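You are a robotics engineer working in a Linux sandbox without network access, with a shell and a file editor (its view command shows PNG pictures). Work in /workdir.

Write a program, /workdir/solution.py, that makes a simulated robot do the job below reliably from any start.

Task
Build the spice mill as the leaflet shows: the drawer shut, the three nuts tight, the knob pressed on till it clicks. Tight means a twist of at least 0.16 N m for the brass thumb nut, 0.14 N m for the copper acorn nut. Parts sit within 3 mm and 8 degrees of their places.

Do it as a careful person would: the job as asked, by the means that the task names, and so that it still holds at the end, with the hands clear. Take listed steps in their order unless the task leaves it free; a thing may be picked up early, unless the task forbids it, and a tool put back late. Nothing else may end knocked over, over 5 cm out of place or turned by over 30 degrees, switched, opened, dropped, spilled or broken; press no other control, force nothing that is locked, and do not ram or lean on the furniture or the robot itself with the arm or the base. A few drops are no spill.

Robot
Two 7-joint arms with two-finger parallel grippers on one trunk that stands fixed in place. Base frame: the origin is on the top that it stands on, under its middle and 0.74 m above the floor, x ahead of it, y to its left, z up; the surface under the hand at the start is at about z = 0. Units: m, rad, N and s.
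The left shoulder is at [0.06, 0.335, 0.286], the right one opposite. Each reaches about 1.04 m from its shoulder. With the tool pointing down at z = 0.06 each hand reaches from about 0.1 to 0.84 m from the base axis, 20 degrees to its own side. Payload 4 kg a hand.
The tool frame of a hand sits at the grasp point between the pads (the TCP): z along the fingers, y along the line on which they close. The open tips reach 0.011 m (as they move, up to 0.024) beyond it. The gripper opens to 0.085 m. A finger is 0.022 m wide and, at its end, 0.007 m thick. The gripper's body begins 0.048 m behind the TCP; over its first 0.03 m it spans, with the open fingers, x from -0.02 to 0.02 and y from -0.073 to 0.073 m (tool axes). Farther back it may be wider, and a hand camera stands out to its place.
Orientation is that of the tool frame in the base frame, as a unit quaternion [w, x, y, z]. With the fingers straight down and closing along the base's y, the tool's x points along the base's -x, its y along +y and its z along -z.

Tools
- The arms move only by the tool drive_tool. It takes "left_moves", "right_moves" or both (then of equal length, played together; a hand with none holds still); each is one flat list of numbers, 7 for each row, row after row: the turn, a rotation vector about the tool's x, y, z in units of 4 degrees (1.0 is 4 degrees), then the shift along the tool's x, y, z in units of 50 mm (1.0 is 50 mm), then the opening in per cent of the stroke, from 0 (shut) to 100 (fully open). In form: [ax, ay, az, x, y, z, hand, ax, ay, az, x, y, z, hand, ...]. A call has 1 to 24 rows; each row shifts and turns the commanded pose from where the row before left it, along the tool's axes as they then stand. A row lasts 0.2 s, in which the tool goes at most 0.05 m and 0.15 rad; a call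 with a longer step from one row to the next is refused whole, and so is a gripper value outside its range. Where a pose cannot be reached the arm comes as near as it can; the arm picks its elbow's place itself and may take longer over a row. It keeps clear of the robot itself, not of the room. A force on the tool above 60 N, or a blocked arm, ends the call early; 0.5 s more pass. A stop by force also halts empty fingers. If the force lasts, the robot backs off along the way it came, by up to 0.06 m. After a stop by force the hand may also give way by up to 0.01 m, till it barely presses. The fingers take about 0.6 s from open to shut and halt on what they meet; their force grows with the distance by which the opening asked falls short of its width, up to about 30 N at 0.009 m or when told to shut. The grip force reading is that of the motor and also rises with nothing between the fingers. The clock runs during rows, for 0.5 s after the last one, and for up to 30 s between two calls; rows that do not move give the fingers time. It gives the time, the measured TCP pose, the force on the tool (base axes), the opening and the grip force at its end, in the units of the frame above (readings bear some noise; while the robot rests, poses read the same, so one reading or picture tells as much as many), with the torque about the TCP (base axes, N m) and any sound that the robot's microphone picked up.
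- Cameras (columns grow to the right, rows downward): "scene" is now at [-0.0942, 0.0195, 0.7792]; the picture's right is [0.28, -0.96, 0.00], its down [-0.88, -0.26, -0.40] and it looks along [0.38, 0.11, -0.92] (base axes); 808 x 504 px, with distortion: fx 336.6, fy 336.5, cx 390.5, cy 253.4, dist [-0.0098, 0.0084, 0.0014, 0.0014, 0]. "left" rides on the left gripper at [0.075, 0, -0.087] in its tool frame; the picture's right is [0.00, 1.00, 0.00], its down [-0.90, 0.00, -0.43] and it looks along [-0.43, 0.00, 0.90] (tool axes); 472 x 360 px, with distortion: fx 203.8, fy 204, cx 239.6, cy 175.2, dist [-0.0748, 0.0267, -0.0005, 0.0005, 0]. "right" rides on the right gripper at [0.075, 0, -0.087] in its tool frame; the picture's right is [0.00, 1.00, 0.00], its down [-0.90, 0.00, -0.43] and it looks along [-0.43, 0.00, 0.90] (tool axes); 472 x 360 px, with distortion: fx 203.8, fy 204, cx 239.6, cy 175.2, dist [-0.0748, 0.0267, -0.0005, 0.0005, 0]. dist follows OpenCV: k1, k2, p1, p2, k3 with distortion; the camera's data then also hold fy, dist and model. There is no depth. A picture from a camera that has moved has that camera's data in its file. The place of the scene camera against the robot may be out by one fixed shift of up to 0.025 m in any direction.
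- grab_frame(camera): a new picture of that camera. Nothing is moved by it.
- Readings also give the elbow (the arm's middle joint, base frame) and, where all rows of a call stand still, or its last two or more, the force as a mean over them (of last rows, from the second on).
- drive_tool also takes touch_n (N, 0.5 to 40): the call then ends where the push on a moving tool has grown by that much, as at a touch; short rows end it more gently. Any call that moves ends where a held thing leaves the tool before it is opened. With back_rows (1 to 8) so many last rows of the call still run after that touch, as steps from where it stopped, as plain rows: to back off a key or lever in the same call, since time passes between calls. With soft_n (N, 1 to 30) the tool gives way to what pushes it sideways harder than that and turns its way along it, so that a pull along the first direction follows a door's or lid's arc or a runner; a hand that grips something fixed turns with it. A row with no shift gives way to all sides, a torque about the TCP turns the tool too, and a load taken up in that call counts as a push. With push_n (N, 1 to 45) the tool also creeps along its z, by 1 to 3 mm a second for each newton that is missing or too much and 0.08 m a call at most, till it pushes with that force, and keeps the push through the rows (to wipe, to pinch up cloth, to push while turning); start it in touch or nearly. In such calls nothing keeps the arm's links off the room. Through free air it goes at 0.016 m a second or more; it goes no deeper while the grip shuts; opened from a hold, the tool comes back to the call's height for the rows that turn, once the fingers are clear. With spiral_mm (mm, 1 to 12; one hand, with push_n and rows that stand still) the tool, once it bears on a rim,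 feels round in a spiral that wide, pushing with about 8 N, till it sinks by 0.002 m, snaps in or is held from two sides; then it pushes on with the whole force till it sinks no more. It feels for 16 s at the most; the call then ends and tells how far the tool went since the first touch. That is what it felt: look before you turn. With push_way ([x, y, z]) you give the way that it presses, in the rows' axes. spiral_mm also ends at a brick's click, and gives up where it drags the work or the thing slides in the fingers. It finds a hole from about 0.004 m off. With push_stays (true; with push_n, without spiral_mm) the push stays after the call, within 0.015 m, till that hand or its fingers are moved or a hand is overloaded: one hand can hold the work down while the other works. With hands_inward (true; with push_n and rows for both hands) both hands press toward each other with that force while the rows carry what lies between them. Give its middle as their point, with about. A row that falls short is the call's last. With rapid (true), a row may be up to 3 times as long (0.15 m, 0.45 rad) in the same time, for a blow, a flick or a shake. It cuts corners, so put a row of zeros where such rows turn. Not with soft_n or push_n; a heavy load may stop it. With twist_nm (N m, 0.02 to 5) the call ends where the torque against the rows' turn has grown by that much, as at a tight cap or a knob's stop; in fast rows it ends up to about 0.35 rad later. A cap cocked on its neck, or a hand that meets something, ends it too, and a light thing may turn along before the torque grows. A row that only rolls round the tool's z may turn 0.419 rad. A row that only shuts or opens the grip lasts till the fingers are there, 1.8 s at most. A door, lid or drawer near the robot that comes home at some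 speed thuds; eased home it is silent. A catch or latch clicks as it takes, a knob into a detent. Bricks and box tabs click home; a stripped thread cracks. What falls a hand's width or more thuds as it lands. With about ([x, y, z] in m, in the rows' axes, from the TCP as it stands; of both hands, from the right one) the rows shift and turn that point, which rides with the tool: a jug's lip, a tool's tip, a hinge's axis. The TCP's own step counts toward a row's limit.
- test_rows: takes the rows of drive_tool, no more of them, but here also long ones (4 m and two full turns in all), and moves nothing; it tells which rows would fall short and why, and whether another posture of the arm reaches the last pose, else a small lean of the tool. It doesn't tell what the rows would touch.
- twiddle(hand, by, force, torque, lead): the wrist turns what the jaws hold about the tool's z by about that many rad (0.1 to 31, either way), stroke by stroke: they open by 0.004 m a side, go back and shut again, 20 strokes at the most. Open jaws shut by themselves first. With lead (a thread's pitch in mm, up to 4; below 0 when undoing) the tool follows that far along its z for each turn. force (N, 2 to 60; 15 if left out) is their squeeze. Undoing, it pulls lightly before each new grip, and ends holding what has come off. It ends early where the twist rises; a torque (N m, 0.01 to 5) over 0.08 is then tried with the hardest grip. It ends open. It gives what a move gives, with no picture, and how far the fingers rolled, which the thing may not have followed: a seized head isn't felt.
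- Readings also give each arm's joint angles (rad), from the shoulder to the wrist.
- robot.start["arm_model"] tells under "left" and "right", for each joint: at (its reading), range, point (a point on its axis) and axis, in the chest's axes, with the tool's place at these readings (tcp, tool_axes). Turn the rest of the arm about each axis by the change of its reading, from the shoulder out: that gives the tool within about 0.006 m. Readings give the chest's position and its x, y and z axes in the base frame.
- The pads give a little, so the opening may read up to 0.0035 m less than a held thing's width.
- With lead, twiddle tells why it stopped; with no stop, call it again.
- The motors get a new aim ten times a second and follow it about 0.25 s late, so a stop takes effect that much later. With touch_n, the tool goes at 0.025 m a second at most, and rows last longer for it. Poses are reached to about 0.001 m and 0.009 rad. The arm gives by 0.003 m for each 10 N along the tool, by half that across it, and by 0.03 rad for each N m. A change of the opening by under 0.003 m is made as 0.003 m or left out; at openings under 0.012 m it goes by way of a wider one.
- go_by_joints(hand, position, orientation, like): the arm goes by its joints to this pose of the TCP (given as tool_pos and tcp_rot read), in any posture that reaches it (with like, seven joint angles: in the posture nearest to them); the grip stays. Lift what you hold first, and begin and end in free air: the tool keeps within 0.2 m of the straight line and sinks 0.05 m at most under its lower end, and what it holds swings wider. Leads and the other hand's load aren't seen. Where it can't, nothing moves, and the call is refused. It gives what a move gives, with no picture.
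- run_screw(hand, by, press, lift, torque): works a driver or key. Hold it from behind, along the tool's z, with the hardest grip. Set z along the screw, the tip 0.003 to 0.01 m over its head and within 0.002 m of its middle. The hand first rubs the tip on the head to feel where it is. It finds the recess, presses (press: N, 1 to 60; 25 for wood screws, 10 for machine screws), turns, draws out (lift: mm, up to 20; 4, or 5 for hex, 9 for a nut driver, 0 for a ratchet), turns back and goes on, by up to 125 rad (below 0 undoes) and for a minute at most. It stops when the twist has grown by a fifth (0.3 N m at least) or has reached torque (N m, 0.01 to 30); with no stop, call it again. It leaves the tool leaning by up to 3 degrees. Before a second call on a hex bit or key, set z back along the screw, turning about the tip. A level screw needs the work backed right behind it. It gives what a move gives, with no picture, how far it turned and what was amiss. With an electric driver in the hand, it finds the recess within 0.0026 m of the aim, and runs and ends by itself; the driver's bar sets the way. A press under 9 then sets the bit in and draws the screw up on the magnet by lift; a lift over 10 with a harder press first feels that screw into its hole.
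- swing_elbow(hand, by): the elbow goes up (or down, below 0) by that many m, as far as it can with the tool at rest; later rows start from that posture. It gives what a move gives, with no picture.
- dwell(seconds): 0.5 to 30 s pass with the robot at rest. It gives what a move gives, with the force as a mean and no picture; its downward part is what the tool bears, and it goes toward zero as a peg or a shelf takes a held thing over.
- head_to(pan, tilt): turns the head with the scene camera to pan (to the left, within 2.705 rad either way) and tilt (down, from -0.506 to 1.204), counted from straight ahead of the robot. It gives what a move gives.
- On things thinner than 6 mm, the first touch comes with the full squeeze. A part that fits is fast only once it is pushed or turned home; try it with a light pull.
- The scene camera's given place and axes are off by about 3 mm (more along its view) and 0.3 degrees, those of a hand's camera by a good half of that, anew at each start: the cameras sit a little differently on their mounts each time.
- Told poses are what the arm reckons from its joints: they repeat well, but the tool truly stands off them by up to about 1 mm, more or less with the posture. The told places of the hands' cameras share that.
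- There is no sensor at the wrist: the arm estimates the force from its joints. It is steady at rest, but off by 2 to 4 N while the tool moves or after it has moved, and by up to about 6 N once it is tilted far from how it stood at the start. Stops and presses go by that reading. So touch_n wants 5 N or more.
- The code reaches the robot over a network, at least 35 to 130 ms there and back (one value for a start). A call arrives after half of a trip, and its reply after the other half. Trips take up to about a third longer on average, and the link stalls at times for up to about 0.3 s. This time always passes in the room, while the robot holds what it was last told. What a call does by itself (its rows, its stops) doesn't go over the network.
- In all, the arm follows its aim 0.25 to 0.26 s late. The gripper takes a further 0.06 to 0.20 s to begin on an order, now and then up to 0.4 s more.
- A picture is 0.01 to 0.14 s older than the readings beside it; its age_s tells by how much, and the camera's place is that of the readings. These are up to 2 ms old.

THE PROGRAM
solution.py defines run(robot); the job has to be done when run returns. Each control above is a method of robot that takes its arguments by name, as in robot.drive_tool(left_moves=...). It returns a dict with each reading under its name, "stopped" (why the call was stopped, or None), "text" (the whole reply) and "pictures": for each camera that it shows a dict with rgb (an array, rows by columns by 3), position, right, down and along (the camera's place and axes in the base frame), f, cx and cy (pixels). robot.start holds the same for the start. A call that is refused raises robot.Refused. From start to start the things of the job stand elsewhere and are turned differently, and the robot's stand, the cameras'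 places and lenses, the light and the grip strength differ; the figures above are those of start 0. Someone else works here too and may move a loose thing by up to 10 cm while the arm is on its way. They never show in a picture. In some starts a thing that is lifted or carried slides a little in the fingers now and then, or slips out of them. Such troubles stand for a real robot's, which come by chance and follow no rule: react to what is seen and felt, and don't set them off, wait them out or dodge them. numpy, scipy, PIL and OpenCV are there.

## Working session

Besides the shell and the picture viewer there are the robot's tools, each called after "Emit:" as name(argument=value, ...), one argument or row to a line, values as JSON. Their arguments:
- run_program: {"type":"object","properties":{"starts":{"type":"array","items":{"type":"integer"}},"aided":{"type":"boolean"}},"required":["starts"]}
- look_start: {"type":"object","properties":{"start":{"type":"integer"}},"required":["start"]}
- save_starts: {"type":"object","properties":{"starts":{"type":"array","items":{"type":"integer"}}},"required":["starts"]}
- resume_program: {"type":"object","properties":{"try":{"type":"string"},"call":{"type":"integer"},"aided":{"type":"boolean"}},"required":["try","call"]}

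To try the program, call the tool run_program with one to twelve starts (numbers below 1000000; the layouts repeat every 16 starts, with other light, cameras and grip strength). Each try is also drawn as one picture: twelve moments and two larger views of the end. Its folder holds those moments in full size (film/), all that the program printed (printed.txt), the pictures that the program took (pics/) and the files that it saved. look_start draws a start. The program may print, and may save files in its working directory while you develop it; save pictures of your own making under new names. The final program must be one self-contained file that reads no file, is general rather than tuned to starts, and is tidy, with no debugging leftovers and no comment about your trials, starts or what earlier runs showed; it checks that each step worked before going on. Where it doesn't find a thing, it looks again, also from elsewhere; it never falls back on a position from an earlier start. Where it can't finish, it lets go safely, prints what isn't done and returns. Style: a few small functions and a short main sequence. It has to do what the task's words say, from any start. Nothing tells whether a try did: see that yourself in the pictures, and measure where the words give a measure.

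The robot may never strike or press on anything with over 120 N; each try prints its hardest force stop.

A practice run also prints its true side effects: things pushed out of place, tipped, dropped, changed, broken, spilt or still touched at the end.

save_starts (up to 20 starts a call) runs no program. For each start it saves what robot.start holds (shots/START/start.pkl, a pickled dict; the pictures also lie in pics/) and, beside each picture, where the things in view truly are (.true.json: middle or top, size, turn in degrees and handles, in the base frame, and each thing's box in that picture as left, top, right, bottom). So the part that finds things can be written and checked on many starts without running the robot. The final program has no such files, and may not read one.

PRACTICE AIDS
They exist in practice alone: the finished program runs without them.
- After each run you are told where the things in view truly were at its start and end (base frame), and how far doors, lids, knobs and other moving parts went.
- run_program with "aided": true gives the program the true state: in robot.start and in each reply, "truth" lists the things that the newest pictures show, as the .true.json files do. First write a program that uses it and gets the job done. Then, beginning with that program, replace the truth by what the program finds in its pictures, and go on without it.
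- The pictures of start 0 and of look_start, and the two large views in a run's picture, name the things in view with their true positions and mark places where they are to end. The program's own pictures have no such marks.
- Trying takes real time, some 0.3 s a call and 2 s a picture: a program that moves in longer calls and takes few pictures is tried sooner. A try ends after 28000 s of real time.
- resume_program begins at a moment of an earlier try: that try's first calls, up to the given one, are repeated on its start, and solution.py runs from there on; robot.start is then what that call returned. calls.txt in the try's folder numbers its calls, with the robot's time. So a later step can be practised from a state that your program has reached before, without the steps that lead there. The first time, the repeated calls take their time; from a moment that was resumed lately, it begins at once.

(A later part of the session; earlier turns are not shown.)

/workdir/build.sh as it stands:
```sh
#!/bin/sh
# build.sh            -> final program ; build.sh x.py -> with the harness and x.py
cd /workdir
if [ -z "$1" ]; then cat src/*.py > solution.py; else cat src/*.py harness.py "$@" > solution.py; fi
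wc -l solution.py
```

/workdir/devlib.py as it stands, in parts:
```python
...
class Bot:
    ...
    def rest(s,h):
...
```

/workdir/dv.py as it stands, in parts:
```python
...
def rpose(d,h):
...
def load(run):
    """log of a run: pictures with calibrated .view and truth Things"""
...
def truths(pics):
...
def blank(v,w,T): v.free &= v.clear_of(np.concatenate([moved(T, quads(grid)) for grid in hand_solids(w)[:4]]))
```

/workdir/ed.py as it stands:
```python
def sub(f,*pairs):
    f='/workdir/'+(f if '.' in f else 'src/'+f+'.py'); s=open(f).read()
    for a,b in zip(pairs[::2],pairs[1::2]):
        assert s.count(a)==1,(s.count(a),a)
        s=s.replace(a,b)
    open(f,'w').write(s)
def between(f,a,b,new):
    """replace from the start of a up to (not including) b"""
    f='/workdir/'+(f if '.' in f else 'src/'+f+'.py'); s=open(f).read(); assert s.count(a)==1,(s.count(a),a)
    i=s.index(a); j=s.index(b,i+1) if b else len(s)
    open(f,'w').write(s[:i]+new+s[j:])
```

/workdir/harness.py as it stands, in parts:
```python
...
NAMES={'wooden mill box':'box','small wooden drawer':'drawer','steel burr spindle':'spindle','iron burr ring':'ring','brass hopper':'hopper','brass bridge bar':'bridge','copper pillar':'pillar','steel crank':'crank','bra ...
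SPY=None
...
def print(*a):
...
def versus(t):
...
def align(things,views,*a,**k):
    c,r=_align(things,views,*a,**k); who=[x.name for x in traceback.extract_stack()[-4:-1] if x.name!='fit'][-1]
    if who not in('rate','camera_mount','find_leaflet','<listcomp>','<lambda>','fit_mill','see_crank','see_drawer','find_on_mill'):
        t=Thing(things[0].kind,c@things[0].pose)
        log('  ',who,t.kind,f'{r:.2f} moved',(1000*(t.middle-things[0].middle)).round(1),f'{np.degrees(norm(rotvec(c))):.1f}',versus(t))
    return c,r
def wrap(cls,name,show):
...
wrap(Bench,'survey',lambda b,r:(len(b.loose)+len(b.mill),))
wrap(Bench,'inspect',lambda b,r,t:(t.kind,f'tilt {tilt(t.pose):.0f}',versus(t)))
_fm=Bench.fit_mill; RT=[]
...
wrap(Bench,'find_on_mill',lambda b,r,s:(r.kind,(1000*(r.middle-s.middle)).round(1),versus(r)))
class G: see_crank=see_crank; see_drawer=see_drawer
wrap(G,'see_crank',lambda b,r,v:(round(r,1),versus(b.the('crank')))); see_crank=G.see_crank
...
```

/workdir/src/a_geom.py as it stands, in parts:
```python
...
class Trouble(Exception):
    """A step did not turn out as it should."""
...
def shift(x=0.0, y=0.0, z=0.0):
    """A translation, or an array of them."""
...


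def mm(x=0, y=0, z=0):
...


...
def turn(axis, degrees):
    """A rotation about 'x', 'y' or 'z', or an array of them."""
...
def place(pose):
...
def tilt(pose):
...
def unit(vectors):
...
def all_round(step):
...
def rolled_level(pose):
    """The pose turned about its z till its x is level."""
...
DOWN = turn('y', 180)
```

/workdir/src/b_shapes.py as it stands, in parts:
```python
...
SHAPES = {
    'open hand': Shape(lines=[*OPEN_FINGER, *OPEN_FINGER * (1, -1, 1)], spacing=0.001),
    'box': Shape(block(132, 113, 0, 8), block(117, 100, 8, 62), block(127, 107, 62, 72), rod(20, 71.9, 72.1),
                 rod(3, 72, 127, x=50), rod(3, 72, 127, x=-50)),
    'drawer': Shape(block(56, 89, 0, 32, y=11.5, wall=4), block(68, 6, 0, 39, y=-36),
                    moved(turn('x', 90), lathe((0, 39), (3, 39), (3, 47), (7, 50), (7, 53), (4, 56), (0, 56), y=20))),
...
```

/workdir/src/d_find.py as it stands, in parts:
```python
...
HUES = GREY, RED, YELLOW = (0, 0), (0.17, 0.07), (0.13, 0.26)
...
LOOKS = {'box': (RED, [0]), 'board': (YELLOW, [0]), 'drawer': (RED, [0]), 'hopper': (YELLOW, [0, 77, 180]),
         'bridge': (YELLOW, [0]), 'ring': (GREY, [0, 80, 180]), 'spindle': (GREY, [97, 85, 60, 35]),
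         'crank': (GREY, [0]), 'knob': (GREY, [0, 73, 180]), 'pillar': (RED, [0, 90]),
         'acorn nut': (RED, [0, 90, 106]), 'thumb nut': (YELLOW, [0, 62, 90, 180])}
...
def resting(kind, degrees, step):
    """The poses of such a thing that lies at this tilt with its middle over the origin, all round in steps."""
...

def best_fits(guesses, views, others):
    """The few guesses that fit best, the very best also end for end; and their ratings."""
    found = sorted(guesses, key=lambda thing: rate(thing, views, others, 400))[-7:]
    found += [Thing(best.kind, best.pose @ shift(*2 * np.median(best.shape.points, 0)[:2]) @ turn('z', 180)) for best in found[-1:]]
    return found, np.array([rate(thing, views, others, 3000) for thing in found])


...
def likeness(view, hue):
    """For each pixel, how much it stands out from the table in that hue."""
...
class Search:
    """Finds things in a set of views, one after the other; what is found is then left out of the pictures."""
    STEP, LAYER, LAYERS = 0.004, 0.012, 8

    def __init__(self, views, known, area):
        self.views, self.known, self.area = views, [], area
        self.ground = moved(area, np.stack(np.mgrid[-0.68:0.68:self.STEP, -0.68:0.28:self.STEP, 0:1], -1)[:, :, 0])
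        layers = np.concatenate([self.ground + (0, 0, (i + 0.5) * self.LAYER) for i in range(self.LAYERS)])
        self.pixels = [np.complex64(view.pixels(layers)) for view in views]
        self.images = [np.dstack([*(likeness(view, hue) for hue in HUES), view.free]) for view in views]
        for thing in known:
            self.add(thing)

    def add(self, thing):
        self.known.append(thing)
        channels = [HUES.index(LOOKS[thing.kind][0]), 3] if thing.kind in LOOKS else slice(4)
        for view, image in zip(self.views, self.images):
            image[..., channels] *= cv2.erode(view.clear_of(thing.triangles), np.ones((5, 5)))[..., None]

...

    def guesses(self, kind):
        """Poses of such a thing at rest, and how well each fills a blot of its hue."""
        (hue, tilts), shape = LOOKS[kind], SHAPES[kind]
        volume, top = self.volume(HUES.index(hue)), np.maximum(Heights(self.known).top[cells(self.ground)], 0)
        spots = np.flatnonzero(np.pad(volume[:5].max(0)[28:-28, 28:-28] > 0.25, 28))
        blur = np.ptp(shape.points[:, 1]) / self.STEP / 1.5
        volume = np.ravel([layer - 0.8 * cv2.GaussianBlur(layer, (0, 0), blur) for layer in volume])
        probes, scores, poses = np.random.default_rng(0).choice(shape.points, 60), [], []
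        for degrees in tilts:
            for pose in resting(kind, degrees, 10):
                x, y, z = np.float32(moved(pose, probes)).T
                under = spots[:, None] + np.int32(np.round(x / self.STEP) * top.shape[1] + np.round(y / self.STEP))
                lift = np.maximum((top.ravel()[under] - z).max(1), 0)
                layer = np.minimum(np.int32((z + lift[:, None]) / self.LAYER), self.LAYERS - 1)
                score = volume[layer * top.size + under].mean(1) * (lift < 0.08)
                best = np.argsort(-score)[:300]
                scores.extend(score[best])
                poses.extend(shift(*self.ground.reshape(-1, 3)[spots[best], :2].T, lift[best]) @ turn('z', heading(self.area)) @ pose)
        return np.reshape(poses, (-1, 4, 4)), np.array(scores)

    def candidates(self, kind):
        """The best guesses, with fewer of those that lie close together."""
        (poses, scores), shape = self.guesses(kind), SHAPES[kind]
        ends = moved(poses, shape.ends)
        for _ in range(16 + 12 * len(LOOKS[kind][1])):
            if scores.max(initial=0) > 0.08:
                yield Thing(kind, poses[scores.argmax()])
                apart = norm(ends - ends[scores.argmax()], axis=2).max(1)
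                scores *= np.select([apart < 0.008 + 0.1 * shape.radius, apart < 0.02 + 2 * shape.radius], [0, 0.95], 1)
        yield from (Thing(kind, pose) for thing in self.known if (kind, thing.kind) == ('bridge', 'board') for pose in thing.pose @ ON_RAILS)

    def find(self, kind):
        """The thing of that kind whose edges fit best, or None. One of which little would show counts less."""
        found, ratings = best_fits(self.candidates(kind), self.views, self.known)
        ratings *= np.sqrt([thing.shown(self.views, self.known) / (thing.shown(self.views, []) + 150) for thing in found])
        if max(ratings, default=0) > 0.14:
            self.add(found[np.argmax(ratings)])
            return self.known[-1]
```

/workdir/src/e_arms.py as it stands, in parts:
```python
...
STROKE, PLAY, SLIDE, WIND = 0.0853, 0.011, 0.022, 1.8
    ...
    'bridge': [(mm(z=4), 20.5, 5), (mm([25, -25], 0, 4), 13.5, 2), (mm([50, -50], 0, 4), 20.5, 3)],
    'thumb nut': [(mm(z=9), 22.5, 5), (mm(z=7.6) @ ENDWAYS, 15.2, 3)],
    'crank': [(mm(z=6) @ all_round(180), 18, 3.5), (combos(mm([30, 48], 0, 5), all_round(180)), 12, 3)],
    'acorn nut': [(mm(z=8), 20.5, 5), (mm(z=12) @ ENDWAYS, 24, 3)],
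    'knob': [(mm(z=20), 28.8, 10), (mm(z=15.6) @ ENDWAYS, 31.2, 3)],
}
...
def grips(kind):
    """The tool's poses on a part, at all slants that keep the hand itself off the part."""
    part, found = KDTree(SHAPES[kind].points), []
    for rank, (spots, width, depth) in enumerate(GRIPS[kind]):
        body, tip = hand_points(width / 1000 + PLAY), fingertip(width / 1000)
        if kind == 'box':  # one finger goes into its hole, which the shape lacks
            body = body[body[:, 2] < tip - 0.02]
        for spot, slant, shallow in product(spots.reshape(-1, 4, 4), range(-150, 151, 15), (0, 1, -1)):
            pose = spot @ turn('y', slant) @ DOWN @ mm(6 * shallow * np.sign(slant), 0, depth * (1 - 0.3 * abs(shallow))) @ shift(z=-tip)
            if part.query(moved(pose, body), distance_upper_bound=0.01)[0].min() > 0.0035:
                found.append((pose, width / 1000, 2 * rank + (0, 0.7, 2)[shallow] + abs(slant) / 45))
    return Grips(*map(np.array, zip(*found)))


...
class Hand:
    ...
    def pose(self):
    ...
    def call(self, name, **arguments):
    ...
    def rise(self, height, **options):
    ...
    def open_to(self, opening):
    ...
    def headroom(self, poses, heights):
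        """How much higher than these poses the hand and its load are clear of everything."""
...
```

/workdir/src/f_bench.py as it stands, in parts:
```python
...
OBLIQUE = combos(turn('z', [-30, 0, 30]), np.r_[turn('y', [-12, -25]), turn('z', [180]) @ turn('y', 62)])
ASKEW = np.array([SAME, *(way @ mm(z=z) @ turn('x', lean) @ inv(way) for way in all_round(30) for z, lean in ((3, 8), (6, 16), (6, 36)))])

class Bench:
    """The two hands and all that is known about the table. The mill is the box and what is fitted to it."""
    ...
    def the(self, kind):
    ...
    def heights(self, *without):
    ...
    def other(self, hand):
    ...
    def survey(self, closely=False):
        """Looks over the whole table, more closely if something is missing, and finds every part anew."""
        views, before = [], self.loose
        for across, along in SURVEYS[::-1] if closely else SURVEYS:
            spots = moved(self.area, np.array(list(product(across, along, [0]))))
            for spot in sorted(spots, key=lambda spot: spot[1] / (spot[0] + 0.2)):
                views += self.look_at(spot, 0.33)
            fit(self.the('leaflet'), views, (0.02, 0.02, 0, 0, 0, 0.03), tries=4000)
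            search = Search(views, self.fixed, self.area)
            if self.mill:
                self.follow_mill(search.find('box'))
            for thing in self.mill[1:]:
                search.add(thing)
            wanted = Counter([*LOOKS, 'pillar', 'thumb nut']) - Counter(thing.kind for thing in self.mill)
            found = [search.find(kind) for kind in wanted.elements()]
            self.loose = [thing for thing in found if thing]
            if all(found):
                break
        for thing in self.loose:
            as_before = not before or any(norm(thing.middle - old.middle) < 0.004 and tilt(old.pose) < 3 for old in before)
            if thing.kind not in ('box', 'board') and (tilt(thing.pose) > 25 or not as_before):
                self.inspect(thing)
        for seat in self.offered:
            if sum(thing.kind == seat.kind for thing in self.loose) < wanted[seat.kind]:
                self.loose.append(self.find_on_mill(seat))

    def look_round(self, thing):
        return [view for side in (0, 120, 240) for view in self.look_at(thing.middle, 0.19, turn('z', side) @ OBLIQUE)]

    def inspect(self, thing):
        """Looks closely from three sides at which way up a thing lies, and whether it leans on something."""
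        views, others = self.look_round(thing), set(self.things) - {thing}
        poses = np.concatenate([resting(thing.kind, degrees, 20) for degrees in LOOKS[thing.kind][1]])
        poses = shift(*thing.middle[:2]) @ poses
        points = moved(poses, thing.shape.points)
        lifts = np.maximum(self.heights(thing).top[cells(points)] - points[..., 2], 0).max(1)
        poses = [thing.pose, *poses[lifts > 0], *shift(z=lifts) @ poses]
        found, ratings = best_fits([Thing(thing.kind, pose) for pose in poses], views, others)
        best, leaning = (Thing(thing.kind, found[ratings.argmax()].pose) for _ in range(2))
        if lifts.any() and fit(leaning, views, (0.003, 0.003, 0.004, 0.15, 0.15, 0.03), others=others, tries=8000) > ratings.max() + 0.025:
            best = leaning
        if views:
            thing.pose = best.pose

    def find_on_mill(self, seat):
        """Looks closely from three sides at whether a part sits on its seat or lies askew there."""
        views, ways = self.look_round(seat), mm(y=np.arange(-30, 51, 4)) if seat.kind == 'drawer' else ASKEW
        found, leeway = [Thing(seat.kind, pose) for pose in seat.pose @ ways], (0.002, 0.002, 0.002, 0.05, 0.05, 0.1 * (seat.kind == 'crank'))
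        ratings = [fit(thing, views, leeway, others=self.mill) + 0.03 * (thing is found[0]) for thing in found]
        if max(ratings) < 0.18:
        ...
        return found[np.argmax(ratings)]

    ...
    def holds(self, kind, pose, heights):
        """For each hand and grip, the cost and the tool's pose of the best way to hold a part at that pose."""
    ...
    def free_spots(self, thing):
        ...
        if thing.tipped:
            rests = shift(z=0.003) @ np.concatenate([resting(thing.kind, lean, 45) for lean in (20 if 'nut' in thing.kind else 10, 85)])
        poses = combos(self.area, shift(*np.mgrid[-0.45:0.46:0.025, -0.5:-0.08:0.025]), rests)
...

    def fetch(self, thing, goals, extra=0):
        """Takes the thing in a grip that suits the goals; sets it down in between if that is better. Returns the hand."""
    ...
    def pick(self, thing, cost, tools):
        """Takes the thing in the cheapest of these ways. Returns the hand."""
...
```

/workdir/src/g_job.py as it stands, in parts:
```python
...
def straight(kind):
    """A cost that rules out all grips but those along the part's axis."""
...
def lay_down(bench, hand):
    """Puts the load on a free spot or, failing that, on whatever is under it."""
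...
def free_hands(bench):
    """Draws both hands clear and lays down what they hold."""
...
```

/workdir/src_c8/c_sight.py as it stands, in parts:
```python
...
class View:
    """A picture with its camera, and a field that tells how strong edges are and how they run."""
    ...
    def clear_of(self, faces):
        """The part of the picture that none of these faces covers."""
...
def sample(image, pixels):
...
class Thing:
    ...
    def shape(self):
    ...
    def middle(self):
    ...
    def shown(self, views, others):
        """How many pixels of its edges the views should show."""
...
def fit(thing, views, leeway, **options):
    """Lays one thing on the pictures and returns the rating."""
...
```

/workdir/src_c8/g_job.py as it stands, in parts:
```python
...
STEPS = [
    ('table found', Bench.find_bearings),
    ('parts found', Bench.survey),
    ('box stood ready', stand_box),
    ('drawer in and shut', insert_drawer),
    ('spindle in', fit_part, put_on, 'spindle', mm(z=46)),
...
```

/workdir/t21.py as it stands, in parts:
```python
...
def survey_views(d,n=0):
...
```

View /workdir/v/a.png

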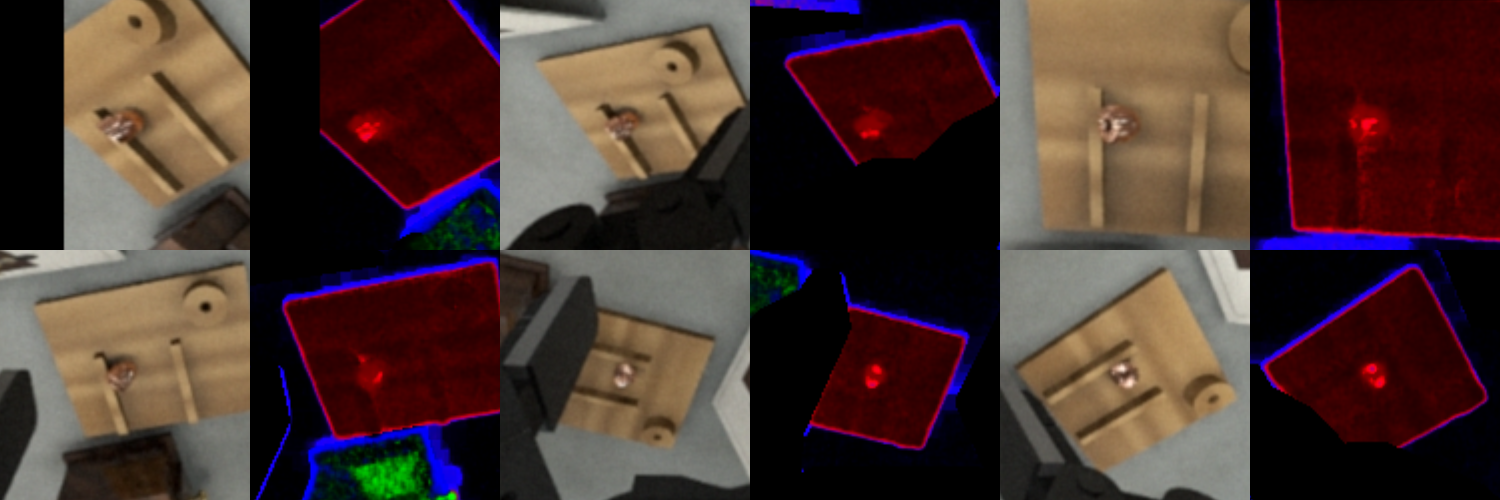

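```bash
cd /workdir && python - <<'E'
from ed import *
sub('d_find',"""        self.images = [np.dstack([*(likeness(view, hue) for hue in HUES), view.free]) for view in views]
""","""        hues = [np.dstack([likeness(view, hue) for hue in HUES]) for view in views]
        self.images = [np.dstack([image, view.free, image.max(2)]) for view, image in zip(views, hues)]
""","    STEP, LAYER, LAYERS = 0.004, 0.012, 8\n","    STEP, LAYER, LAYERS = 0.004, 0.012, 8\n    SEEN, ODD = 3, 4  # the channels that follow those of the hues\n")
between('d_find',"        channels = [HUES.index","    def guesses",'''        channels = [HUES.index(LOOKS[thing.kind][0]), self.SEEN, self.ODD] if thing.kind in LOOKS else slice(None)
        for view, image in zip(self.views, self.images):
            clear = view.clear_of(thing.triangles)
            image[..., channels] *= cv2.erode(clear, np.ones((5, 5)))[..., None]
            wood = cv2.erode(view.free & ~clear, np.ones((5, 5))) > 0
            if thing.kind in ('box', 'board') and wood.any():
                colour = view.colour[wood] - np.median(view.colour[wood], 0)
                image[wood, self.ODD] = np.minimum(((colour / (0.5, 0.1, 0.1)) ** 2).sum(1), 1)

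    def volume(self, channel):
        """How much each spot over the table shows in one channel, in the views that see it."""
        total = 0
        for view, image, pixels in zip(self.views, self.images, self.pixels):
            seen = view.free if channel == self.ODD else image[..., self.SEEN]
            total += sample(np.dstack([image[..., channel], np.maximum(image[..., channel], seen)]), pixels)
        return (total[..., 0] / (total[..., 1] + 0.7)).reshape(self.LAYERS, *self.ground.shape[:2])

''')
sub('d_find',"def guesses(self, kind):","def guesses(self, kind, channel):","fills a blot of its hue.","fills a blot in the channel.",
"""        (hue, tilts), shape = LOOKS[kind], SHAPES[kind]
        volume, top = self.volume(HUES.index(hue)),""","""        tilts, shape = LOOKS[kind][1], SHAPES[kind]
        volume, top = self.volume(channel),""","def candidates(self, kind):","def candidates(self, kind, channel):","self.guesses(kind), SHAPES","self.guesses(kind, channel), SHAPES",
"best_fits(self.candidates(kind), self","best_fits(self.candidates(kind, HUES.index(LOOKS[kind][0])), self",
"""            return self.known[-1]
""",'''            return self.known[-1]

    def suspects(self, kind):
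        """A few places where a missing thing may lie: blots of any hue that the other things don't explain."""
        found = list(self.candidates(kind, self.ODD))
        ratings = [lean(thing, self.views, self.known, 500) * self.in_sight(thing) for thing in found]
        found = [found[i] for i in np.argsort(ratings)[::-1]]
        return [thing for i, thing in enumerate(found) if all(norm(thing.middle - other.middle) > 0.03 for other in found[:i])][:3]
''',"""        ratings *= np.sqrt([thing.shown(self.views, self.known) / (thing.shown(self.views, []) + 150) for thing in found])
""","""        ratings *= [self.in_sight(thing) for thing in found]
""",'''    def find(self, kind):
        """The thing of that kind whose edges fit best, or None. One of which little would show counts less."""''','''    def in_sight(self, thing):
        """A thing counts less if little of it would show."""
        return np.sqrt(thing.shown(self.views, self.known) / (thing.shown(self.views, []) + 150))

    def find(self, kind):
        """The thing of that kind whose edges fit best, or None."""''',
"def best_fits",'''def lean(thing, views, others, tries):
    """Lays a thing that may lean in any way on the pictures and returns the rating, less than for one at rest."""
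    swing = min(0.25, 0.006 / thing.shape.radius)
    for scale in (1, 1, 0.5):
        rating = fit(thing, views, scale * np.repeat([0.004, swing], 3), others=others, tries=tries)
    if thing.shape.round:
        thing.pose = rolled_level(thing.pose)
    return rating - 0.03 - 0.03 * thing.tipped


def best_fits''')
between('f_bench',"        best, leaning =","    def find_on_mill","""        leaning = [Thing(thing.kind, guess.pose) for guess in found if lifts.any()]
        ratings = [*ratings, *(lean(guess, views, others, 2000) for guess in leaning)]
        if views:
            thing.pose = (found + leaning)[np.argmax(ratings)].pose
        return max(ratings)

""")
sub('f_bench',"and whether it leans on something.","and whether it leans on something. Returns the rating.")
between('f_bench',"        for seat in self.offered:\n            if sum(","    def look_round","""        for kind in (wanted - Counter(thing.kind for thing in self.loose)).elements():
            self.hunt(kind, search)

    def hunt(self, kind, search):
        \"\"\"Looks closely for a missing part: on the seat where it was last set, then wherever something odd shows.\"\"\"
        for seat in self.offered:
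            with suppress(Trouble):
                if seat.kind == kind:
                    return self.loose.append(self.find_on_mill(seat))
        for thing in search.suspects(kind):
            if self.inspect(thing) > 0.14:
                search.add(thing)
                return self.loose.append(thing)

""")
sub('f_bench',"mm(y=np.arange(-30, 51, 4))","mm(y=np.arange(-46, 51, 4))",
"np.concatenate([resting(thing.kind, lean, 45) for lean in (20","np.concatenate([resting(thing.kind, degrees, 45) for degrees in (20",
"turn('x', lean) @ inv(way) for way in all_round(30) for z, lean in","turn('x', dip) @ inv(way) for way in all_round(30) for z, dip in")
E
sed -i 's/def lean(/def rate_leaning(/; s/\[lean(thing/[rate_leaning(thing/' src/d_find.py; sed -i 's/\*(lean(guess/*(rate_leaning(guess/' src/f_bench.py
cat > t46.py <<'E'
"""suspects for a kind: run group kind"""
from dv import *
from t21 import survey_views
d=load(sys.argv[1]); I=survey_views(d,int(sys.argv[2]))[:23]; V=[d['pics'][i]['view'] for i in I]; kind=sys.argv[3]
T=[(Thing(a,b),c) for a,b,c in d['pics'][I[-1]+1]['things']]; known=[t for t,c in T if t.kind!=kind or c]; known.sort(key=lambda t:t.kind not in('robot','leaflet','box','board'))
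TT=[t for t in truths([d['pics'][i] for i in I]) if t.kind==kind]; print([(t.middle,tilt(t.pose)) for t in TT])
S=Search(V,known,known[1].pose); t0=time.time()
for t in S.suspects(kind): print(t.middle,round(tilt(t.pose)),round(rate_leaning(t,V,known,2000),2),time.time()-t0)
E
python t46.py 034_start54 5 "acorn nut"
cat > t47.py <<'E'
"""replay all inspections"""
from dv import *
from multiprocessing import Pool
def one(r):
    d=pickle.load(open(r,'rb')); P=d['pics']; out=[]
    if not any('inspect' in p['why'] for p in P) or not P[-1]['truth'] or 'start63' in r: return out
    log=open(r[:-3]+'txt').read(); import re
    for m in re.finditer(r'p(\d+)\]   inspect (\w+(?: nut)?) tilt',log):
        i,kind=int(m[1]),m[2]; Q=[p for p in P[i-2:i+1] if 'look_round' in p['why']]; V=[]
        if not Q: continue
        for p in Q:
            v=View(p); h=p['cam']; X=rpose(p['read'],h); v.pose=X@d['mounts'][h]; blank(v,p['read'][h+'_opening'],X); V.append(v)
        B=Bench.__new__(Bench); B.fixed=[]; B.mill=[]; B.loose=[Thing(a,b) for a,b,c in Q[0]['things']]; B.look_round=lambda t:V
        c=place(V[0].pose@shift(z=.19)); t=min([t for t in B.loose if t.kind==kind],key=lambda t:norm(t.middle-c),default=None)
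        if not t: continue
        t0=time.time(); a=tilt(t.pose); rt=B.inspect(t); T=min([x for x in truths(Q) if x.kind==kind],key=lambda x:norm(x.middle-t.middle),default=None)
        if T: e=1000*norm(t.middle-T.middle); dt=abs(tilt(t.pose)-tilt(T.pose))
        out.append((rt,not T or e>2.5 or dt>8 and kind!='pillar',f'{r[5:-8]} p{i} {kind} {rt:.2f} '+(f'err {e:.1f} tilt {a:.0f}>{tilt(t.pose):.0f}/{tilt(T.pose):.0f}' if T else 'no truth')+f' {time.time()-t0:.0f}s'))
    return out
R=sum(Pool(2).map(one,sorted(sum([glob.glob(f'runs/{a}*/log.pkl') for a in sys.argv[1:]],[])),1),[])
print(len(R),np.sort([r[0] for r in R]).round(2)); print(*[r[2] for r in R if r[1] or r[0]<0.18],sep='\n')
E
time python t47.py 032 033 034
```

```text
[(array([ 0.456, -0.074,  0.018]), np.float64(138.0))]
[ 0.4554 -0.0726  0.0199] 11 0.2 8.45258116722107
[ 0.3626 -0.1053  0.0767] 91 0.13 8.632014751434326
[0.4973 0.6978 0.0168] 94 0.1 8.706977844238281
85 [0.01 0.15 0.16 0.19 0.2  0.29 0.29 0.3  0.3  0.3  0.3  0.3  0.31 0.31 0.31 0.31 0.31 0.31 0.31 0.32 0.32 0.32 0.32 0.32 0.32 0.32 0.32 0.32 0.33 0.33 0.33 0.33 0.33
 0.33 0.33 0.34 0.34 0.34 0.35 0.35 0.35 0.35 0.35 0.35 0.36 0.36 0.36 0.36 0.37 0.37 0.37 0.37 0.37 0.37 0.37 0.37 0.37 0.37 0.37 0.37 0.38 0.38 0.38 0.38 0.39 0.39
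 0.39 0.4  0.4  0.41 0.41 0.41 0.42 0.45 0.45 0.46 0.46 0.48 0.48 0.55 0.55 0.57 0.58 0.59 0.6 ]
032_start34 p10 spindle 0.35 err 3.7 tilt 99>101/97 2s
032_start37 p53 ring 0.01 err 53.2 tilt 85>0/0 1s
032_start40 p10 spindle 0.32 err 2.9 tilt 99>99/97 2s
032_start47 p45 spindle 0.37 err 4.6 tilt 98>99/97 1s
032_start47 p60 spindle 0.37 err 2.7 tilt 98>100/97 1s
032_start51 p9 spindle 0.35 err 2.8 tilt 96>99/97 1s
032_start56 p10 spindle 0.30 err 2.6 tilt 96>100/97 2s
032_start56 p33 spindle 0.33 err 2.5 tilt 102>101/97 2s
033_start31 p10 spindle 0.30 err 3.1 tilt 101>93/97 2s
033_start31 p25 spindle 0.31 err 2.5 tilt 102>94/97 2s
033_start34 p10 spindle 0.35 err 3.5 tilt 98>101/97 2s
033_start40 p10 spindle 0.16 err 130.8 tilt 34>36/97 1s
033_start40 p13 knob 0.20 err 173.8 tilt 73>73/0 0s
033_start56 p29 spindle 0.15 err 123.2 tilt 36>38/97 1s
033_start56 p32 knob 0.19 err 178.6 tilt 72>73/0 0s
034_start50 p10 spindle 0.29 err 3.6 tilt 97>102/97 2s
034_start50 p29 drawer 0.33 err 2.5 tilt 0>6/5 1s
034_start50 p32 spindle 0.31 err 3.5 tilt 100>101/97 2s
034_start54 p133 acorn nut 0.30 err 0.7 tilt 90>91/105 0s
034_start57 p10 spindle 0.32 err 2.7 tilt 92>91/92 2s
real	0m50.255s
user	1m32.320s
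sys	0m2.559s
```

```bash
cd /workdir && python - <<'E'
from ed import *
between('f_bench',"        for thing in self.loose:\n            as_before","    def look_round",'''        for thing in list(self.loose):
            as_before = not before or any(norm(thing.middle - old.middle) < 0.004 and tilt(old.pose) < 3 for old in before)
            if thing.kind not in ('box', 'board') and (tilt(thing.pose) > 25 or not as_before) and self.inspect(thing) < 0.22:
                self.loose.remove(thing)
        for kind in (wanted - Counter(thing.kind for thing in self.loose)).elements():
            self.loose += self.hunt(kind, views)

    def hunt(self, kind, views):
        """Looks closely for a missing part: on the seat where it was last set, then wherever something odd shows."""
        for seat in self.offered:
            with suppress(Trouble):
                if seat.kind == kind:
                    return [self.find_on_mill(seat)]
        found = Search(views, self.things, self.area).suspects(kind)
        ratings = [self.inspect(thing) for thing in found]
        return [found[np.argmax(ratings)]] if max(ratings, default=0) > 0.16 else []

''')
sub('d_find',"""        for thing in known:
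            self.add(thing)""","""        for thing in sorted(known, key=lambda thing: -thing.shape.radius):
            self.add(thing)""")
sub('e_arms',"""            pose = spot @ turn('y', slant) @ DOWN @ mm(6 * shallow * np.sign(slant), 0, depth * (1 - 0.3 * abs(shallow))) @ shift(z=-tip)
""","""            past = (depth + 2.5 * ('nut' in kind and abs(slant) > 40)) * (1 - 0.3 * abs(shallow))
            pose = spot @ turn('y', slant) @ DOWN @ mm(6 * shallow * np.sign(slant), 0, past) @ shift(z=-tip)
""","ENDWAYS, 15.2, 3)","ENDWAYS, 15.2, 5)","ENDWAYS, 24, 3)","ENDWAYS, 24, 5)","ENDWAYS, 31.2, 3)","ENDWAYS, 31.2, 6)")
sub('harness.py',"if who not in('rate',","if who not in('rate','rate_leaning','<genexpr>',","(t.kind,f'tilt {tilt(t.pose):.0f}',versus(t))","(t.kind,f'tilt {tilt(t.pose):.0f} r {r:.2f}',versus(t))",
"class G:","wrap(Bench,'see_load',lambda b,r,h:(h.load.kind,'=',versus(h.load)))\nwrap(Bench,'hunt',lambda b,r,k,v:(k,[versus(t) for t in r]))\nwrap(Bench,'find_bearings',lambda b,r:(versus(b.the('leaflet')),))\nclass G:","'camera_mount',","'camera_mount','see_load',")
E
cat > x3.py <<'E'

def drop_all(bench):
    rng=np.random.default_rng(int(1e4*abs(bench.robot.start['left_tool_pos'][0])))
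    small=[t for t in bench.loose if t.kind not in('box','board','drawer','spindle','hopper')]
    for t in sorted(small,key=lambda t:t.middle[1]):
        try:
            hand=bench.pick(t,*bench.holds(t.kind,t.pose,bench.heights(t)))
            to=unit(np.array([.4,0,0])-t.middle)*(1,1,0)*rng.uniform(.03,.12)
            up=max(rng.uniform(.02,.07),*hand.headroom(shift(*np.linspace(0,1.3*to,6).T)@hand.pose,bench.heights(t))+.02)
            hand.rise(up); hand.load=None; R=hand.pose[:3,:3]; w=100*(hand.opening+.008)/STROKE
            hand.call('drive_tool',**{hand.side+'_moves':np.ravel([[0,0,0,*(to/5)@R/.05,w*(i>1)] for i in range(6)]).tolist()})
            t.pose=shift(*to*.7)@t.pose; hand.open_to(STROKE); log('DROPPED',t.kind,round(up+.02,3))
        except Trouble as e: log('DROP TROUBLE',e); free_hands(bench)
    bench.survey(); T={}
    for p in SPY.pics[-45:]:
        if 'pick' not in p['why']:
            for x in p['truth']: T[x['name'],tuple(x['centre'])]=x
    for x in T.values(): log('TRUE',NAMES.get(x['name']),x['centre'],x['tilt'])
DONE=[]
def right_up(bench,kind):
    c=[t for t in bench.loose if t.kind==kind and all(norm(t.middle-d)>.01 for d in DONE)]
    if not c: raise Trouble('missing '+kind)
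    t=c[0]; log('RIGHT',kind,t.middle,round(tilt(t.pose)))
    if tilt(t.pose)>3 or t.pose[2,3]>.003:
        hand=bench.fetch(t,[shift(.4,0,.14)],straight(kind) if kind in('thumb nut','acorn nut','knob','crank') else 0)
        lay_down(bench,hand); log('RIGHTED',kind,versus(t))
    DONE.append(t.middle)
def attempt2(bench,kind):
    for h in bench.hands: h.misses=[]
    for again in range(3):
        try:
            if again: free_hands(bench); bench.survey()
            return right_up(bench,kind)
        except (Trouble,bench.robot.Refused) as e:
            log('PRINT',kind,e)
            for h in bench.hands: h.misses+=[] if h.parked else [h.aim]
            if 'cannot be gripped' in str(e) or 'missing' in str(e): break
    print('FAILED',kind); free_hands(bench)
STEPS[2:]=[('drop',drop_all)]+[(k,attempt2,k) for k in('acorn nut','thumb nut','thumb nut','knob','pillar','pillar','ring','crank','bridge')]
E
./build.sh x3.py; python -c "import solution"
```

```text
1746 solution.py
```

Emit:
run_program(
  starts=[64,65,66,69,73,79],
  aided=true,
)

```text
start 64: the program ran to its end; ended at 1850 s after 1027 calls; force stops 0; side effects: none; picture: runs/038_start64/film.png
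truly, at the start (base frame, m): wooden mill box middle [0.382, 0.169, 0.064], turned 175.0 degrees; small wooden drawer middle [0.221, 0.357, 0.02], turned 176.0 degrees; steel burr spindle middle [0.068, -0.123, 0.01], turned 100.0 degrees; iron burr ring middle [0.35, 0.447, 0.011], turned -83.0 degrees; brass hopper middle [0.245, 0.482, 0.019], turned 17.0 degrees; brass bridge bar middle [0.295, 0.012, 0.022], turned -101.0 degrees; copper pillar middle [0.183, 0.258, 0.02], turned -112.0 degrees; copper pillar middle [0.402, 0.309, 0.02], turned -139.0 degrees; steel crank middle [0.218, -0.18, 0.012], turned -147.0 degrees; brass thumb nut middle [0.072, 0.231, 0.008], turned 101.0 degrees; brass thumb nut middle [0.21, -0.035, 0.008], turned -53.0 degrees; copper acorn nut middle [0.265, 0.182, 0.012], turned 17.0 degrees; black crank knob middle [0.179, 0.202, 0.016], turned -153.0 degrees; wooden parts board middle [0.34, -0.01, 0.011], turned -101.0 degrees; leaflet middle [0.607, 0.212, 0.133], turned -89.0 degrees
truly, at the end (base frame, m): wooden mill box middle [0.382, 0.169, 0.064], turned 175.0 degrees; small wooden drawer middle [0.221, 0.357, 0.02], turned 176.0 degrees; steel burr spindle middle [0.068, -0.123, 0.01], turned 100.0 degrees; iron burr ring middle [0.349, 0.425, 0.011], turned -80.0 degrees; brass hopper middle [0.245, 0.482, 0.019], turned 17.0 degrees; brass bridge bar middle [0.39, -0.19, 0.004], turned -179.0 degrees; copper pillar middle [0.199, 0.239, 0.02], turned -84.0 degrees; copper pillar middle [0.401, 0.269, 0.02], turned -142.0 degrees; steel crank middle [0.212, -0.129, 0.009], turned -95.0 degrees; brass thumb nut middle [0.143, 0.208, 0.008], turned 17.0 degrees; brass thumb nut middle [0.134, -0.036, 0.008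], turned -122.0 degrees; copper acorn nut middle [0.274, 0.17, 0.012], turned 23.0 degrees; black crank knob middle [0.036, 0.18, 0.016], turned 30.0 degrees
[982] FAILED crank

start 65: the program ran to its end; ended at 1320 s after 720 calls; force stops 0; side effects: none; picture: runs/038_start65/film.png
truly, at the start (base frame, m): wooden mill box middle [0.439, -0.025, 0.064], turned 11.0 degrees; small wooden drawer middle [0.188, -0.008, 0.02], turned -169.0 degrees; steel burr spindle middle [0.251, -0.255, 0.018], turned -72.0 degrees; iron burr ring middle [0.204, 0.158, 0.011], turned -70.0 degrees; brass hopper middle [0.493, 0.146, 0.019], turned 122.0 degrees; brass bridge bar middle [0.405, -0.278, 0.022], turned -87.0 degrees; copper pillar middle [0.296, 0.017, 0.02], turned 94.0 degrees; copper pillar middle [0.336, -0.064, 0.02], turned -116.0 degrees; steel crank middle [0.523, -0.188, 0.012], turned 109.0 degrees; brass thumb nut middle [0.322, 0.118, 0.008], turned 54.0 degrees; brass thumb nut middle [0.234, -0.232, 0.008], turned 16.0 degrees; black crank knob middle [0.327, -0.158, 0.016], turned 106.0 degrees; wooden parts board middle [0.454, -0.289, 0.011], turned -87.0 degrees; leaflet middle [0.664, -0.086, 0.133], turned -88.0 degrees
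truly, at the end (base frame, m): wooden mill box middle [0.439, -0.025, 0.064], turned 11.0 degrees; small wooden drawer middle [0.164, -0.007, 0.02], turned 168.0 degrees; steel burr spindle middle [0.212, -0.289, 0.01], turned 29.0 degrees; iron burr ring middle [0.217, 0.138, 0.011], turned -78.0 degrees; brass hopper middle [0.493, 0.146, 0.019], turned 122.0 degrees; brass bridge bar middle [0.296, -0.125, 0.004], turned -87.0 degrees; copper pillar middle [0.347, 0.009, 0.02], turned 104.0 degrees; copper pillar middle [0.204, -0.042, 0.021], turned -138.0 degrees; steel crank middle [0.485, -0.189, 0.012], turned -175.0 degrees; brass thumb nut middle [0.391, 0.063, 0.008], turned -173.0 degrees; brass thumb nut middle [0.249, -0.288, 0.008], turned -99.0 degrees; copper acorn nut middle [0.326, 0.15, 0.009], turned 118.0 degrees; black crank knob middle [0.172, -0.154, 0.016], turned 124.0 degrees
[674] FAILED pillar

start 66: the program ran to its end; ended at 1784 s after 1025 calls; force stops 0; side effects: none; picture: runs/038_start66/film.png
truly, at the start (base frame, m): wooden mill box middle [0.446, 0.103, 0.064], turned -94.0 degrees; small wooden drawer middle [0.386, 0.381, 0.02], turned 112.0 degrees; steel burr spindle middle [0.169, 0.135, 0.01], turned 23.0 degrees; iron burr ring middle [0.199, 0.265, 0.011], turned -99.0 degrees; brass hopper middle [0.22, 0.441, 0.019], turned -170.0 degrees; brass bridge bar middle [0.319, -0.087, 0.022], turned -95.0 degrees; copper pillar middle [0.232, 0.194, 0.02], turned 163.0 degrees; copper pillar middle [0.192, 0.136, 0.02], turned 149.0 degrees; steel crank middle [0.351, -0.24, 0.012], turned 55.0 degrees; brass thumb nut middle [0.274, -0.005, 0.008], turned -79.0 degrees; brass thumb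 nut middle [0.146, -0.164, 0.008], turned -64.0 degrees; copper acorn nut middle [0.188, -0.057, 0.012], turned -136.0 degrees; black crank knob middle [0.231, -0.233, 0.016], turned -148.0 degrees; wooden parts board middle [0.366, -0.104, 0.011], turned -95.0 degrees; leaflet middle [0.627, 0.101, 0.133], turned -95.0 degrees
truly, at the end (base frame, m): wooden mill box middle [0.446, 0.103, 0.064], turned -94.0 degrees; small wooden drawer middle [0.386, 0.381, 0.02], turned 112.0 degrees; steel burr spindle middle [0.169, 0.135, 0.01], turned 23.0 degrees; iron burr ring middle [0.441, -0.295, 0.011], turned 84.0 degrees; brass hopper middle [0.22, 0.441, 0.019], turned -170.0 degrees; brass bridge bar middle [0.218, -0.041, 0.004], turned -94.0 degrees; copper pillar middle [0.256, 0.162, 0.02], turned 154.0 degrees; copper pillar middle [0.225, 0.115, 0.02], turned 168.0 degrees; steel crank middle [0.295, -0.234, 0.012], turned 56.0 degrees; brass thumb nut middle [0.158, -0.213, 0.01], turned 48.0 degrees; brass thumb nut middle [0.392, 0.244, 0.008], turned -174.0 degrees; copper acorn nut middle [0.267, 0.255, 0.012], turned 114.0 degrees; black crank knob middle [0.348, 0.023, 0.016], turned 174.0 degrees

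start 69: the program ran to its end; ended at 2215 s after 1188 calls; force stops 0; side effects: none; picture: runs/038_start69/film.png
truly, at the start (base frame, m): wooden mill box middle [0.413, 0.093, 0.064], turned -151.0 degrees; small wooden drawer middle [0.454, 0.39, 0.02], turned -103.0 degrees; steel burr spindle middle [0.459, -0.185, 0.01], turned -94.0 degrees; iron burr ring middle [0.524, 0.296, 0.011], turned 171.0 degrees; brass hopper middle [0.304, 0.268, 0.019], turned 123.0 degrees; brass bridge bar middle [0.35, -0.093, 0.022], turned -100.0 degrees; copper pillar middle [0.303, 0.153, 0.02], turned -127.0 degrees; copper pillar middle [0.202, 0.162, 0.02], turned -102.0 degrees; steel crank middle [0.264, -0.113, 0.012], turned 13.0 degrees; brass thumb nut middle [0.288, 0.083, 0.008], turned -122.0 degrees; brass thumb nut middle [0.17, 0.104, 0.008], turned -87.0 degrees; copper acorn nut middle [0.248, -0.267, 0.012], turned 148.0 degrees; black crank knob middle [0.573, -0.171, 0.016], turned -55.0 degrees; wooden parts board middle [0.395, -0.114, 0.011], turned -100.0 degrees; leaflet middle [0.654, 0.139, 0.133], turned -100.0 degrees
truly, at the end (base frame, m): wooden mill box middle [0.414, 0.093, 0.064], turned -151.0 degrees; small wooden drawer middle [0.454, 0.39, 0.02], turned -103.0 degrees; steel burr spindle middle [0.46, -0.185, 0.01], turned -59.0 degrees; iron burr ring middle [0.512, 0.257, 0.011], turned 172.0 degrees; brass hopper middle [0.304, 0.268, 0.019], turned 123.0 degrees; brass bridge bar middle [0.374, -0.046, 0.021], turned -75.0 degrees; copper pillar middle [0.123, -0.148, 0.008], turned -99.0 degrees; copper pillar middle [0.184, 0.199, 0.008], turned -99.0 degrees; steel crank middle [0.219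, -0.039, 0.012], turned -55.0 degrees; brass thumb nut middle [0.307, 0.067, 0.008], turned -110.0 degrees; brass thumb nut middle [0.19, 0.098, 0.008], turned -94.0 degrees; copper acorn nut middle [0.236, -0.324, 0.012], turned 158.0 degrees; black crank knob middle [0.222, -0.166, 0.016], turned 74.0 degrees
[1179] FAILED bridge

start 73: the program ran to its end; ended at 1263 s after 707 calls; force stops 0; side effects: none; picture: runs/038_start73/film.png
truly, at the start (base frame, m): wooden mill box middle [0.391, -0.123, 0.064], turned 33.0 degrees; small wooden drawer middle [0.163, -0.07, 0.02], turned 30.0 degrees; steel burr spindle middle [0.538, -0.366, 0.014], turned -23.0 degrees; iron burr ring middle [0.17, 0.079, 0.011], turned 129.0 degrees; brass hopper middle [0.401, 0.188, 0.019], turned -80.0 degrees; brass bridge bar middle [0.416, -0.288, 0.022], turned -75.0 degrees; copper pillar middle [0.216, 0.296, 0.02], turned 161.0 degrees; copper pillar middle [0.523, -0.148, 0.02], turned 104.0 degrees; steel crank middle [0.446, -0.497, 0.012], turned 34.0 degrees; brass thumb nut middle [0.398, 0.031, 0.008], turned 68.0 degrees; brass thumb nut middle [0.253, -0.039, 0.008], turned 74.0 degrees; copper acorn nut middle [0.304, -0.249, 0.012], turned -165.0 degrees; black crank knob middle [0.635, -0.357, 0.016], turned 89.0 degrees; leaflet middle [0.663, -0.013, 0.133], turned -76.0 degrees; wooden parts board middle [0.466, -0.288, 0.011], turned -75.0 degrees
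truly, at the end (base frame, m): wooden mill box middle [0.391, -0.123, 0.064], turned 33.0 degrees; small wooden drawer middle [0.163, -0.07, 0.02], turned 30.0 degrees; steel burr spindle middle [0.538, -0.365, 0.014], turned -23.0 degrees; iron burr ring middle [0.212, 0.06, 0.011], turned 134.0 degrees; brass hopper middle [0.401, 0.188, 0.019], turned -80.0 degrees; brass bridge bar middle [0.234, -0.243, 0.004], turned -76.0 degrees; copper pillar middle [0.287, 0.179, 0.008], turned -32.0 degrees; copper pillar middle [0.344, 0.067, 0.02], turned -77.0 degrees; steel crank middle [0.435, -0.469, 0.012], turned 46.0 degrees; brass thumb nut middle [0.4, -0.022, 0.008], turned 62.0 degrees; brass thumb nut middle [0.307, -0.025, 0.008], turned 54.0 degrees; copper acorn nut middle [0.058, -0.177, 0.009], turned -127.0 degrees; black crank knob middle [0.443, 0.064, 0.016], turned 116.0 degrees
[511] FAILED acorn nut

start 79: the program ran to its end; ended at 1199 s after 716 calls; force stops 0; side effects: none; picture: runs/038_start79/film.png
truly, at the start (base frame, m): wooden mill box middle [0.618, -0.014, 0.064], turned -174.0 degrees; small wooden drawer middle [0.725, 0.139, 0.02], turned -87.0 degrees; steel burr spindle middle [0.197, -0.087, 0.01], turned 47.0 degrees; iron burr ring middle [0.691, 0.271, 0.011], turned 65.0 degrees; brass hopper middle [0.836, 0.198, 0.019], turned -69.0 degrees; brass bridge bar middle [0.315, -0.003, 0.022], turned -168.0 degrees; copper pillar middle [0.719, -0.001, 0.02], turned 89.0 degrees; copper pillar middle [0.514, -0.103, 0.02], turned -135.0 degrees; steel crank middle [0.415, 0.098, 0.012], turned 99.0 degrees; brass thumb nut middle [0.466, -0.084, 0.008], turned -41.0 degrees; brass thumb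 nut middle [0.619, 0.111, 0.008], turned 106.0 degrees; copper acorn nut middle [0.474, 0.045, 0.012], turned -144.0 degrees; black crank knob middle [0.329, -0.227, 0.016], turned -102.0 degrees; leaflet middle [0.596, -0.28, 0.133], turned -173.0 degrees; wooden parts board middle [0.313, -0.052, 0.011], turned -168.0 degrees
truly, at the end (base frame, m): wooden mill box middle [0.618, -0.014, 0.064], turned -174.0 degrees; small wooden drawer middle [0.725, 0.139, 0.02], turned -87.0 degrees; steel burr spindle middle [0.197, -0.087, 0.01], turned 47.0 degrees; iron burr ring middle [0.666, 0.235, 0.011], turned 65.0 degrees; brass hopper middle [0.836, 0.198, 0.019], turned -69.0 degrees; brass bridge bar middle [0.359, 0.241, 0.004], turned -128.0 degrees; copper pillar middle [0.719, -0.001, 0.02], turned 89.0 degrees; copper pillar middle [0.227, 0.102, 0.02], turned -82.0 degrees; steel crank middle [0.423, 0.1, 0.012], turned 111.0 degrees; brass thumb nut middle [0.426, -0.035, 0.008], turned -43.0 degrees; brass thumb nut middle [0.602, 0.104, 0.008], turned 108.0 degrees; copper acorn nut middle [0.416, 0.063, 0.012], turned 154.0 degrees; black crank knob middle [0.324, 0.111, 0.016], turned -60.0 degrees
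```

```bash
cd /workdir && cat > dr.sh <<'E'
for f in $(ls -v runs/$1*/log.txt); do echo "== $f $(grep find_bear $f | cut -d']' -f2-)"; grep TRUE $f | awk '$NF>2{printf "%s/%s ",$5,$NF}'; echo; grep -E "PRINT|RIGHTED|TROUBLE|hunt|blocked|passed its" $f | sed 's/  */ /g; s/ [0-9]*s p/ p/' | cut -c1-120; done
E
sh dr.sh 038
```

```text
== runs/038_start64/log.txt 
spindle/97 crank/90 thumb/180 knob/147 
[471 p78] hunt bridge ['err [ 0.3 -0.3 -0. ] yaw 179.6 tilt 2.7/0']
[500 p83] hunt crank ['err [358. 144.2 126.4] yaw -4.7 tilt 0.0/90']
[689 p111] PRINT knob no grip on the knob suits its seat
[884 p149] hunt bridge ['err [ 0.1 -0.5 -0. ] yaw -0.5 tilt 2.7/0']
[906 p154] hunt crank []
[982 p165] RIGHTED knob err [ 0.2 -0.5 -0.4]
[982 p165] PRINT crank missing crank
[982 p165] PRINT FAILED crank
[1020 p169] RIGHTED bridge err [-0.1 0.3 0. ] yaw 179.4
== runs/038_start65/log.txt 
spindle/97 pillar/37 thumb/180 thumb/180 acorn/105 knob/72 
[539 p87] hunt pillar ['err [ 74.3 -296.7 -13. ] tilt 72.3/0']
[601 p96] RIGHTED acorn nut err [-1. -0.4 0. ]
[674 p107] RIGHTED knob err [-1.3 0.1 -0.4]
[674 p107] PRINT pillar the pillar cannot be gripped where it lies
[674 p107] PRINT FAILED pillar
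[711 p111] RIGHTED bridge err [-1.5 0.8 0. ] yaw -0.7
== runs/038_start66/log.txt 
spindle/97 ring/180 thumb/88 thumb/62 acorn/105 knob/72 
[75 p12] DROP TROUBLE the crank is no longer where it was
[541 p82] RIGHTED acorn nut err [ 0.7 0.7 -0. ]
[623 p93] RIGHTED thumb nut err [-0.7 0.1 -0.4]
[645 p95] PRINT thumb nut the fingers did not close on the thumb nut
[776 p117] RIGHTED thumb nut err [-1.4 1.9 -2.4] tilt 0.0/62
[851 p128] RIGHTED knob err [ 0.3 0.1 -0.4]
[906 p136] PRINT ring the ring is no longer where it was
[1017 p154] RIGHTED bridge err [0.5 1.2 0. ] yaw -0.4
== runs/038_start69/log.txt 
spindle/97 bridge/84 pillar/90 pillar/90 crank/6 knob/73 
[72 p12] DROP TROUBLE the acorn nut is no longer where it was
[461 p77] hunt bridge ['err [ 0.2 0.6 -1.2] yaw 0.3 tilt 12.0/84']
[531 p87] RIGHTED knob err [-0.4 2.3 -0.4]
[577 p94] RIGHTED pillar err [-0.4 -1. -1. ] tilt 88.7/90
[624 p101] RIGHTED pillar err [0.1 1.3 1.5] tilt 90.2/90
[651 p105] RIGHTED crank err [-0.3 0.9 -0. ] yaw -0.2
[656 p106] PRINT bridge the bridge is no longer where it was
[850 p144] hunt bridge ['err [-0.2 2. -0.9] yaw 180.1 tilt 11.7/84']
[862 p146] PRINT bridge the fingers did not close on the bridge
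[1092 p192] hunt bridge ['err [ 79.2 -141.3 -19.1] yaw -26.6 tilt 6.3/85']
[1129 p199] hunt knob ['err [193. 255.7 53.6] tilt 59.8/0']
[1161 p206] hunt acorn nut ['err [-0. 0.3 -0.1]']
[1179 p208] PRINT bridge the fingers did not close on the bridge
[1179 p208] PRINT FAILED bridge
== runs/038_start73/log.txt 
spindle/92 pillar/90 pillar/90 acorn/105 knob/73 
[511 p82] hunt bridge ['err [-0.4 -0.2 -0.2] yaw 179.7 tilt 1.1/0']
[511 p82] PRINT acorn nut the acorn nut cannot be gripped where it lies
[511 p82] PRINT FAILED acorn nut
[584 p93] RIGHTED knob err [ 0.2 0.1 -0.4]
[622 p100] RIGHTED pillar err [-0.4 -0.3 -1.6] tilt 90.0/90
[666 p107] RIGHTED pillar err [-0.4 -1. -0.7]
[699 p111] RIGHTED bridge err [ 0.1 -0.2 0. ] yaw 179.6
== runs/038_start79/log.txt 
spindle/97 pillar/90 knob/72 
[154 p19] DROP TROUBLE the pillar cannot be gripped where it lies
[203 p23] DROP TROUBLE the fingers met something on their way to the crank
[505 p80] hunt acorn nut ['err [-0.1 0.9 0.2]']
[601 p91] RIGHTED knob err [-0.8 0.1 -0.4]
[666 p98] RIGHTED pillar err [-0.5 0.3 0.3]
[701 p102] RIGHTED bridge err [-1.3 0.1 -0. ] yaw -0.4
```

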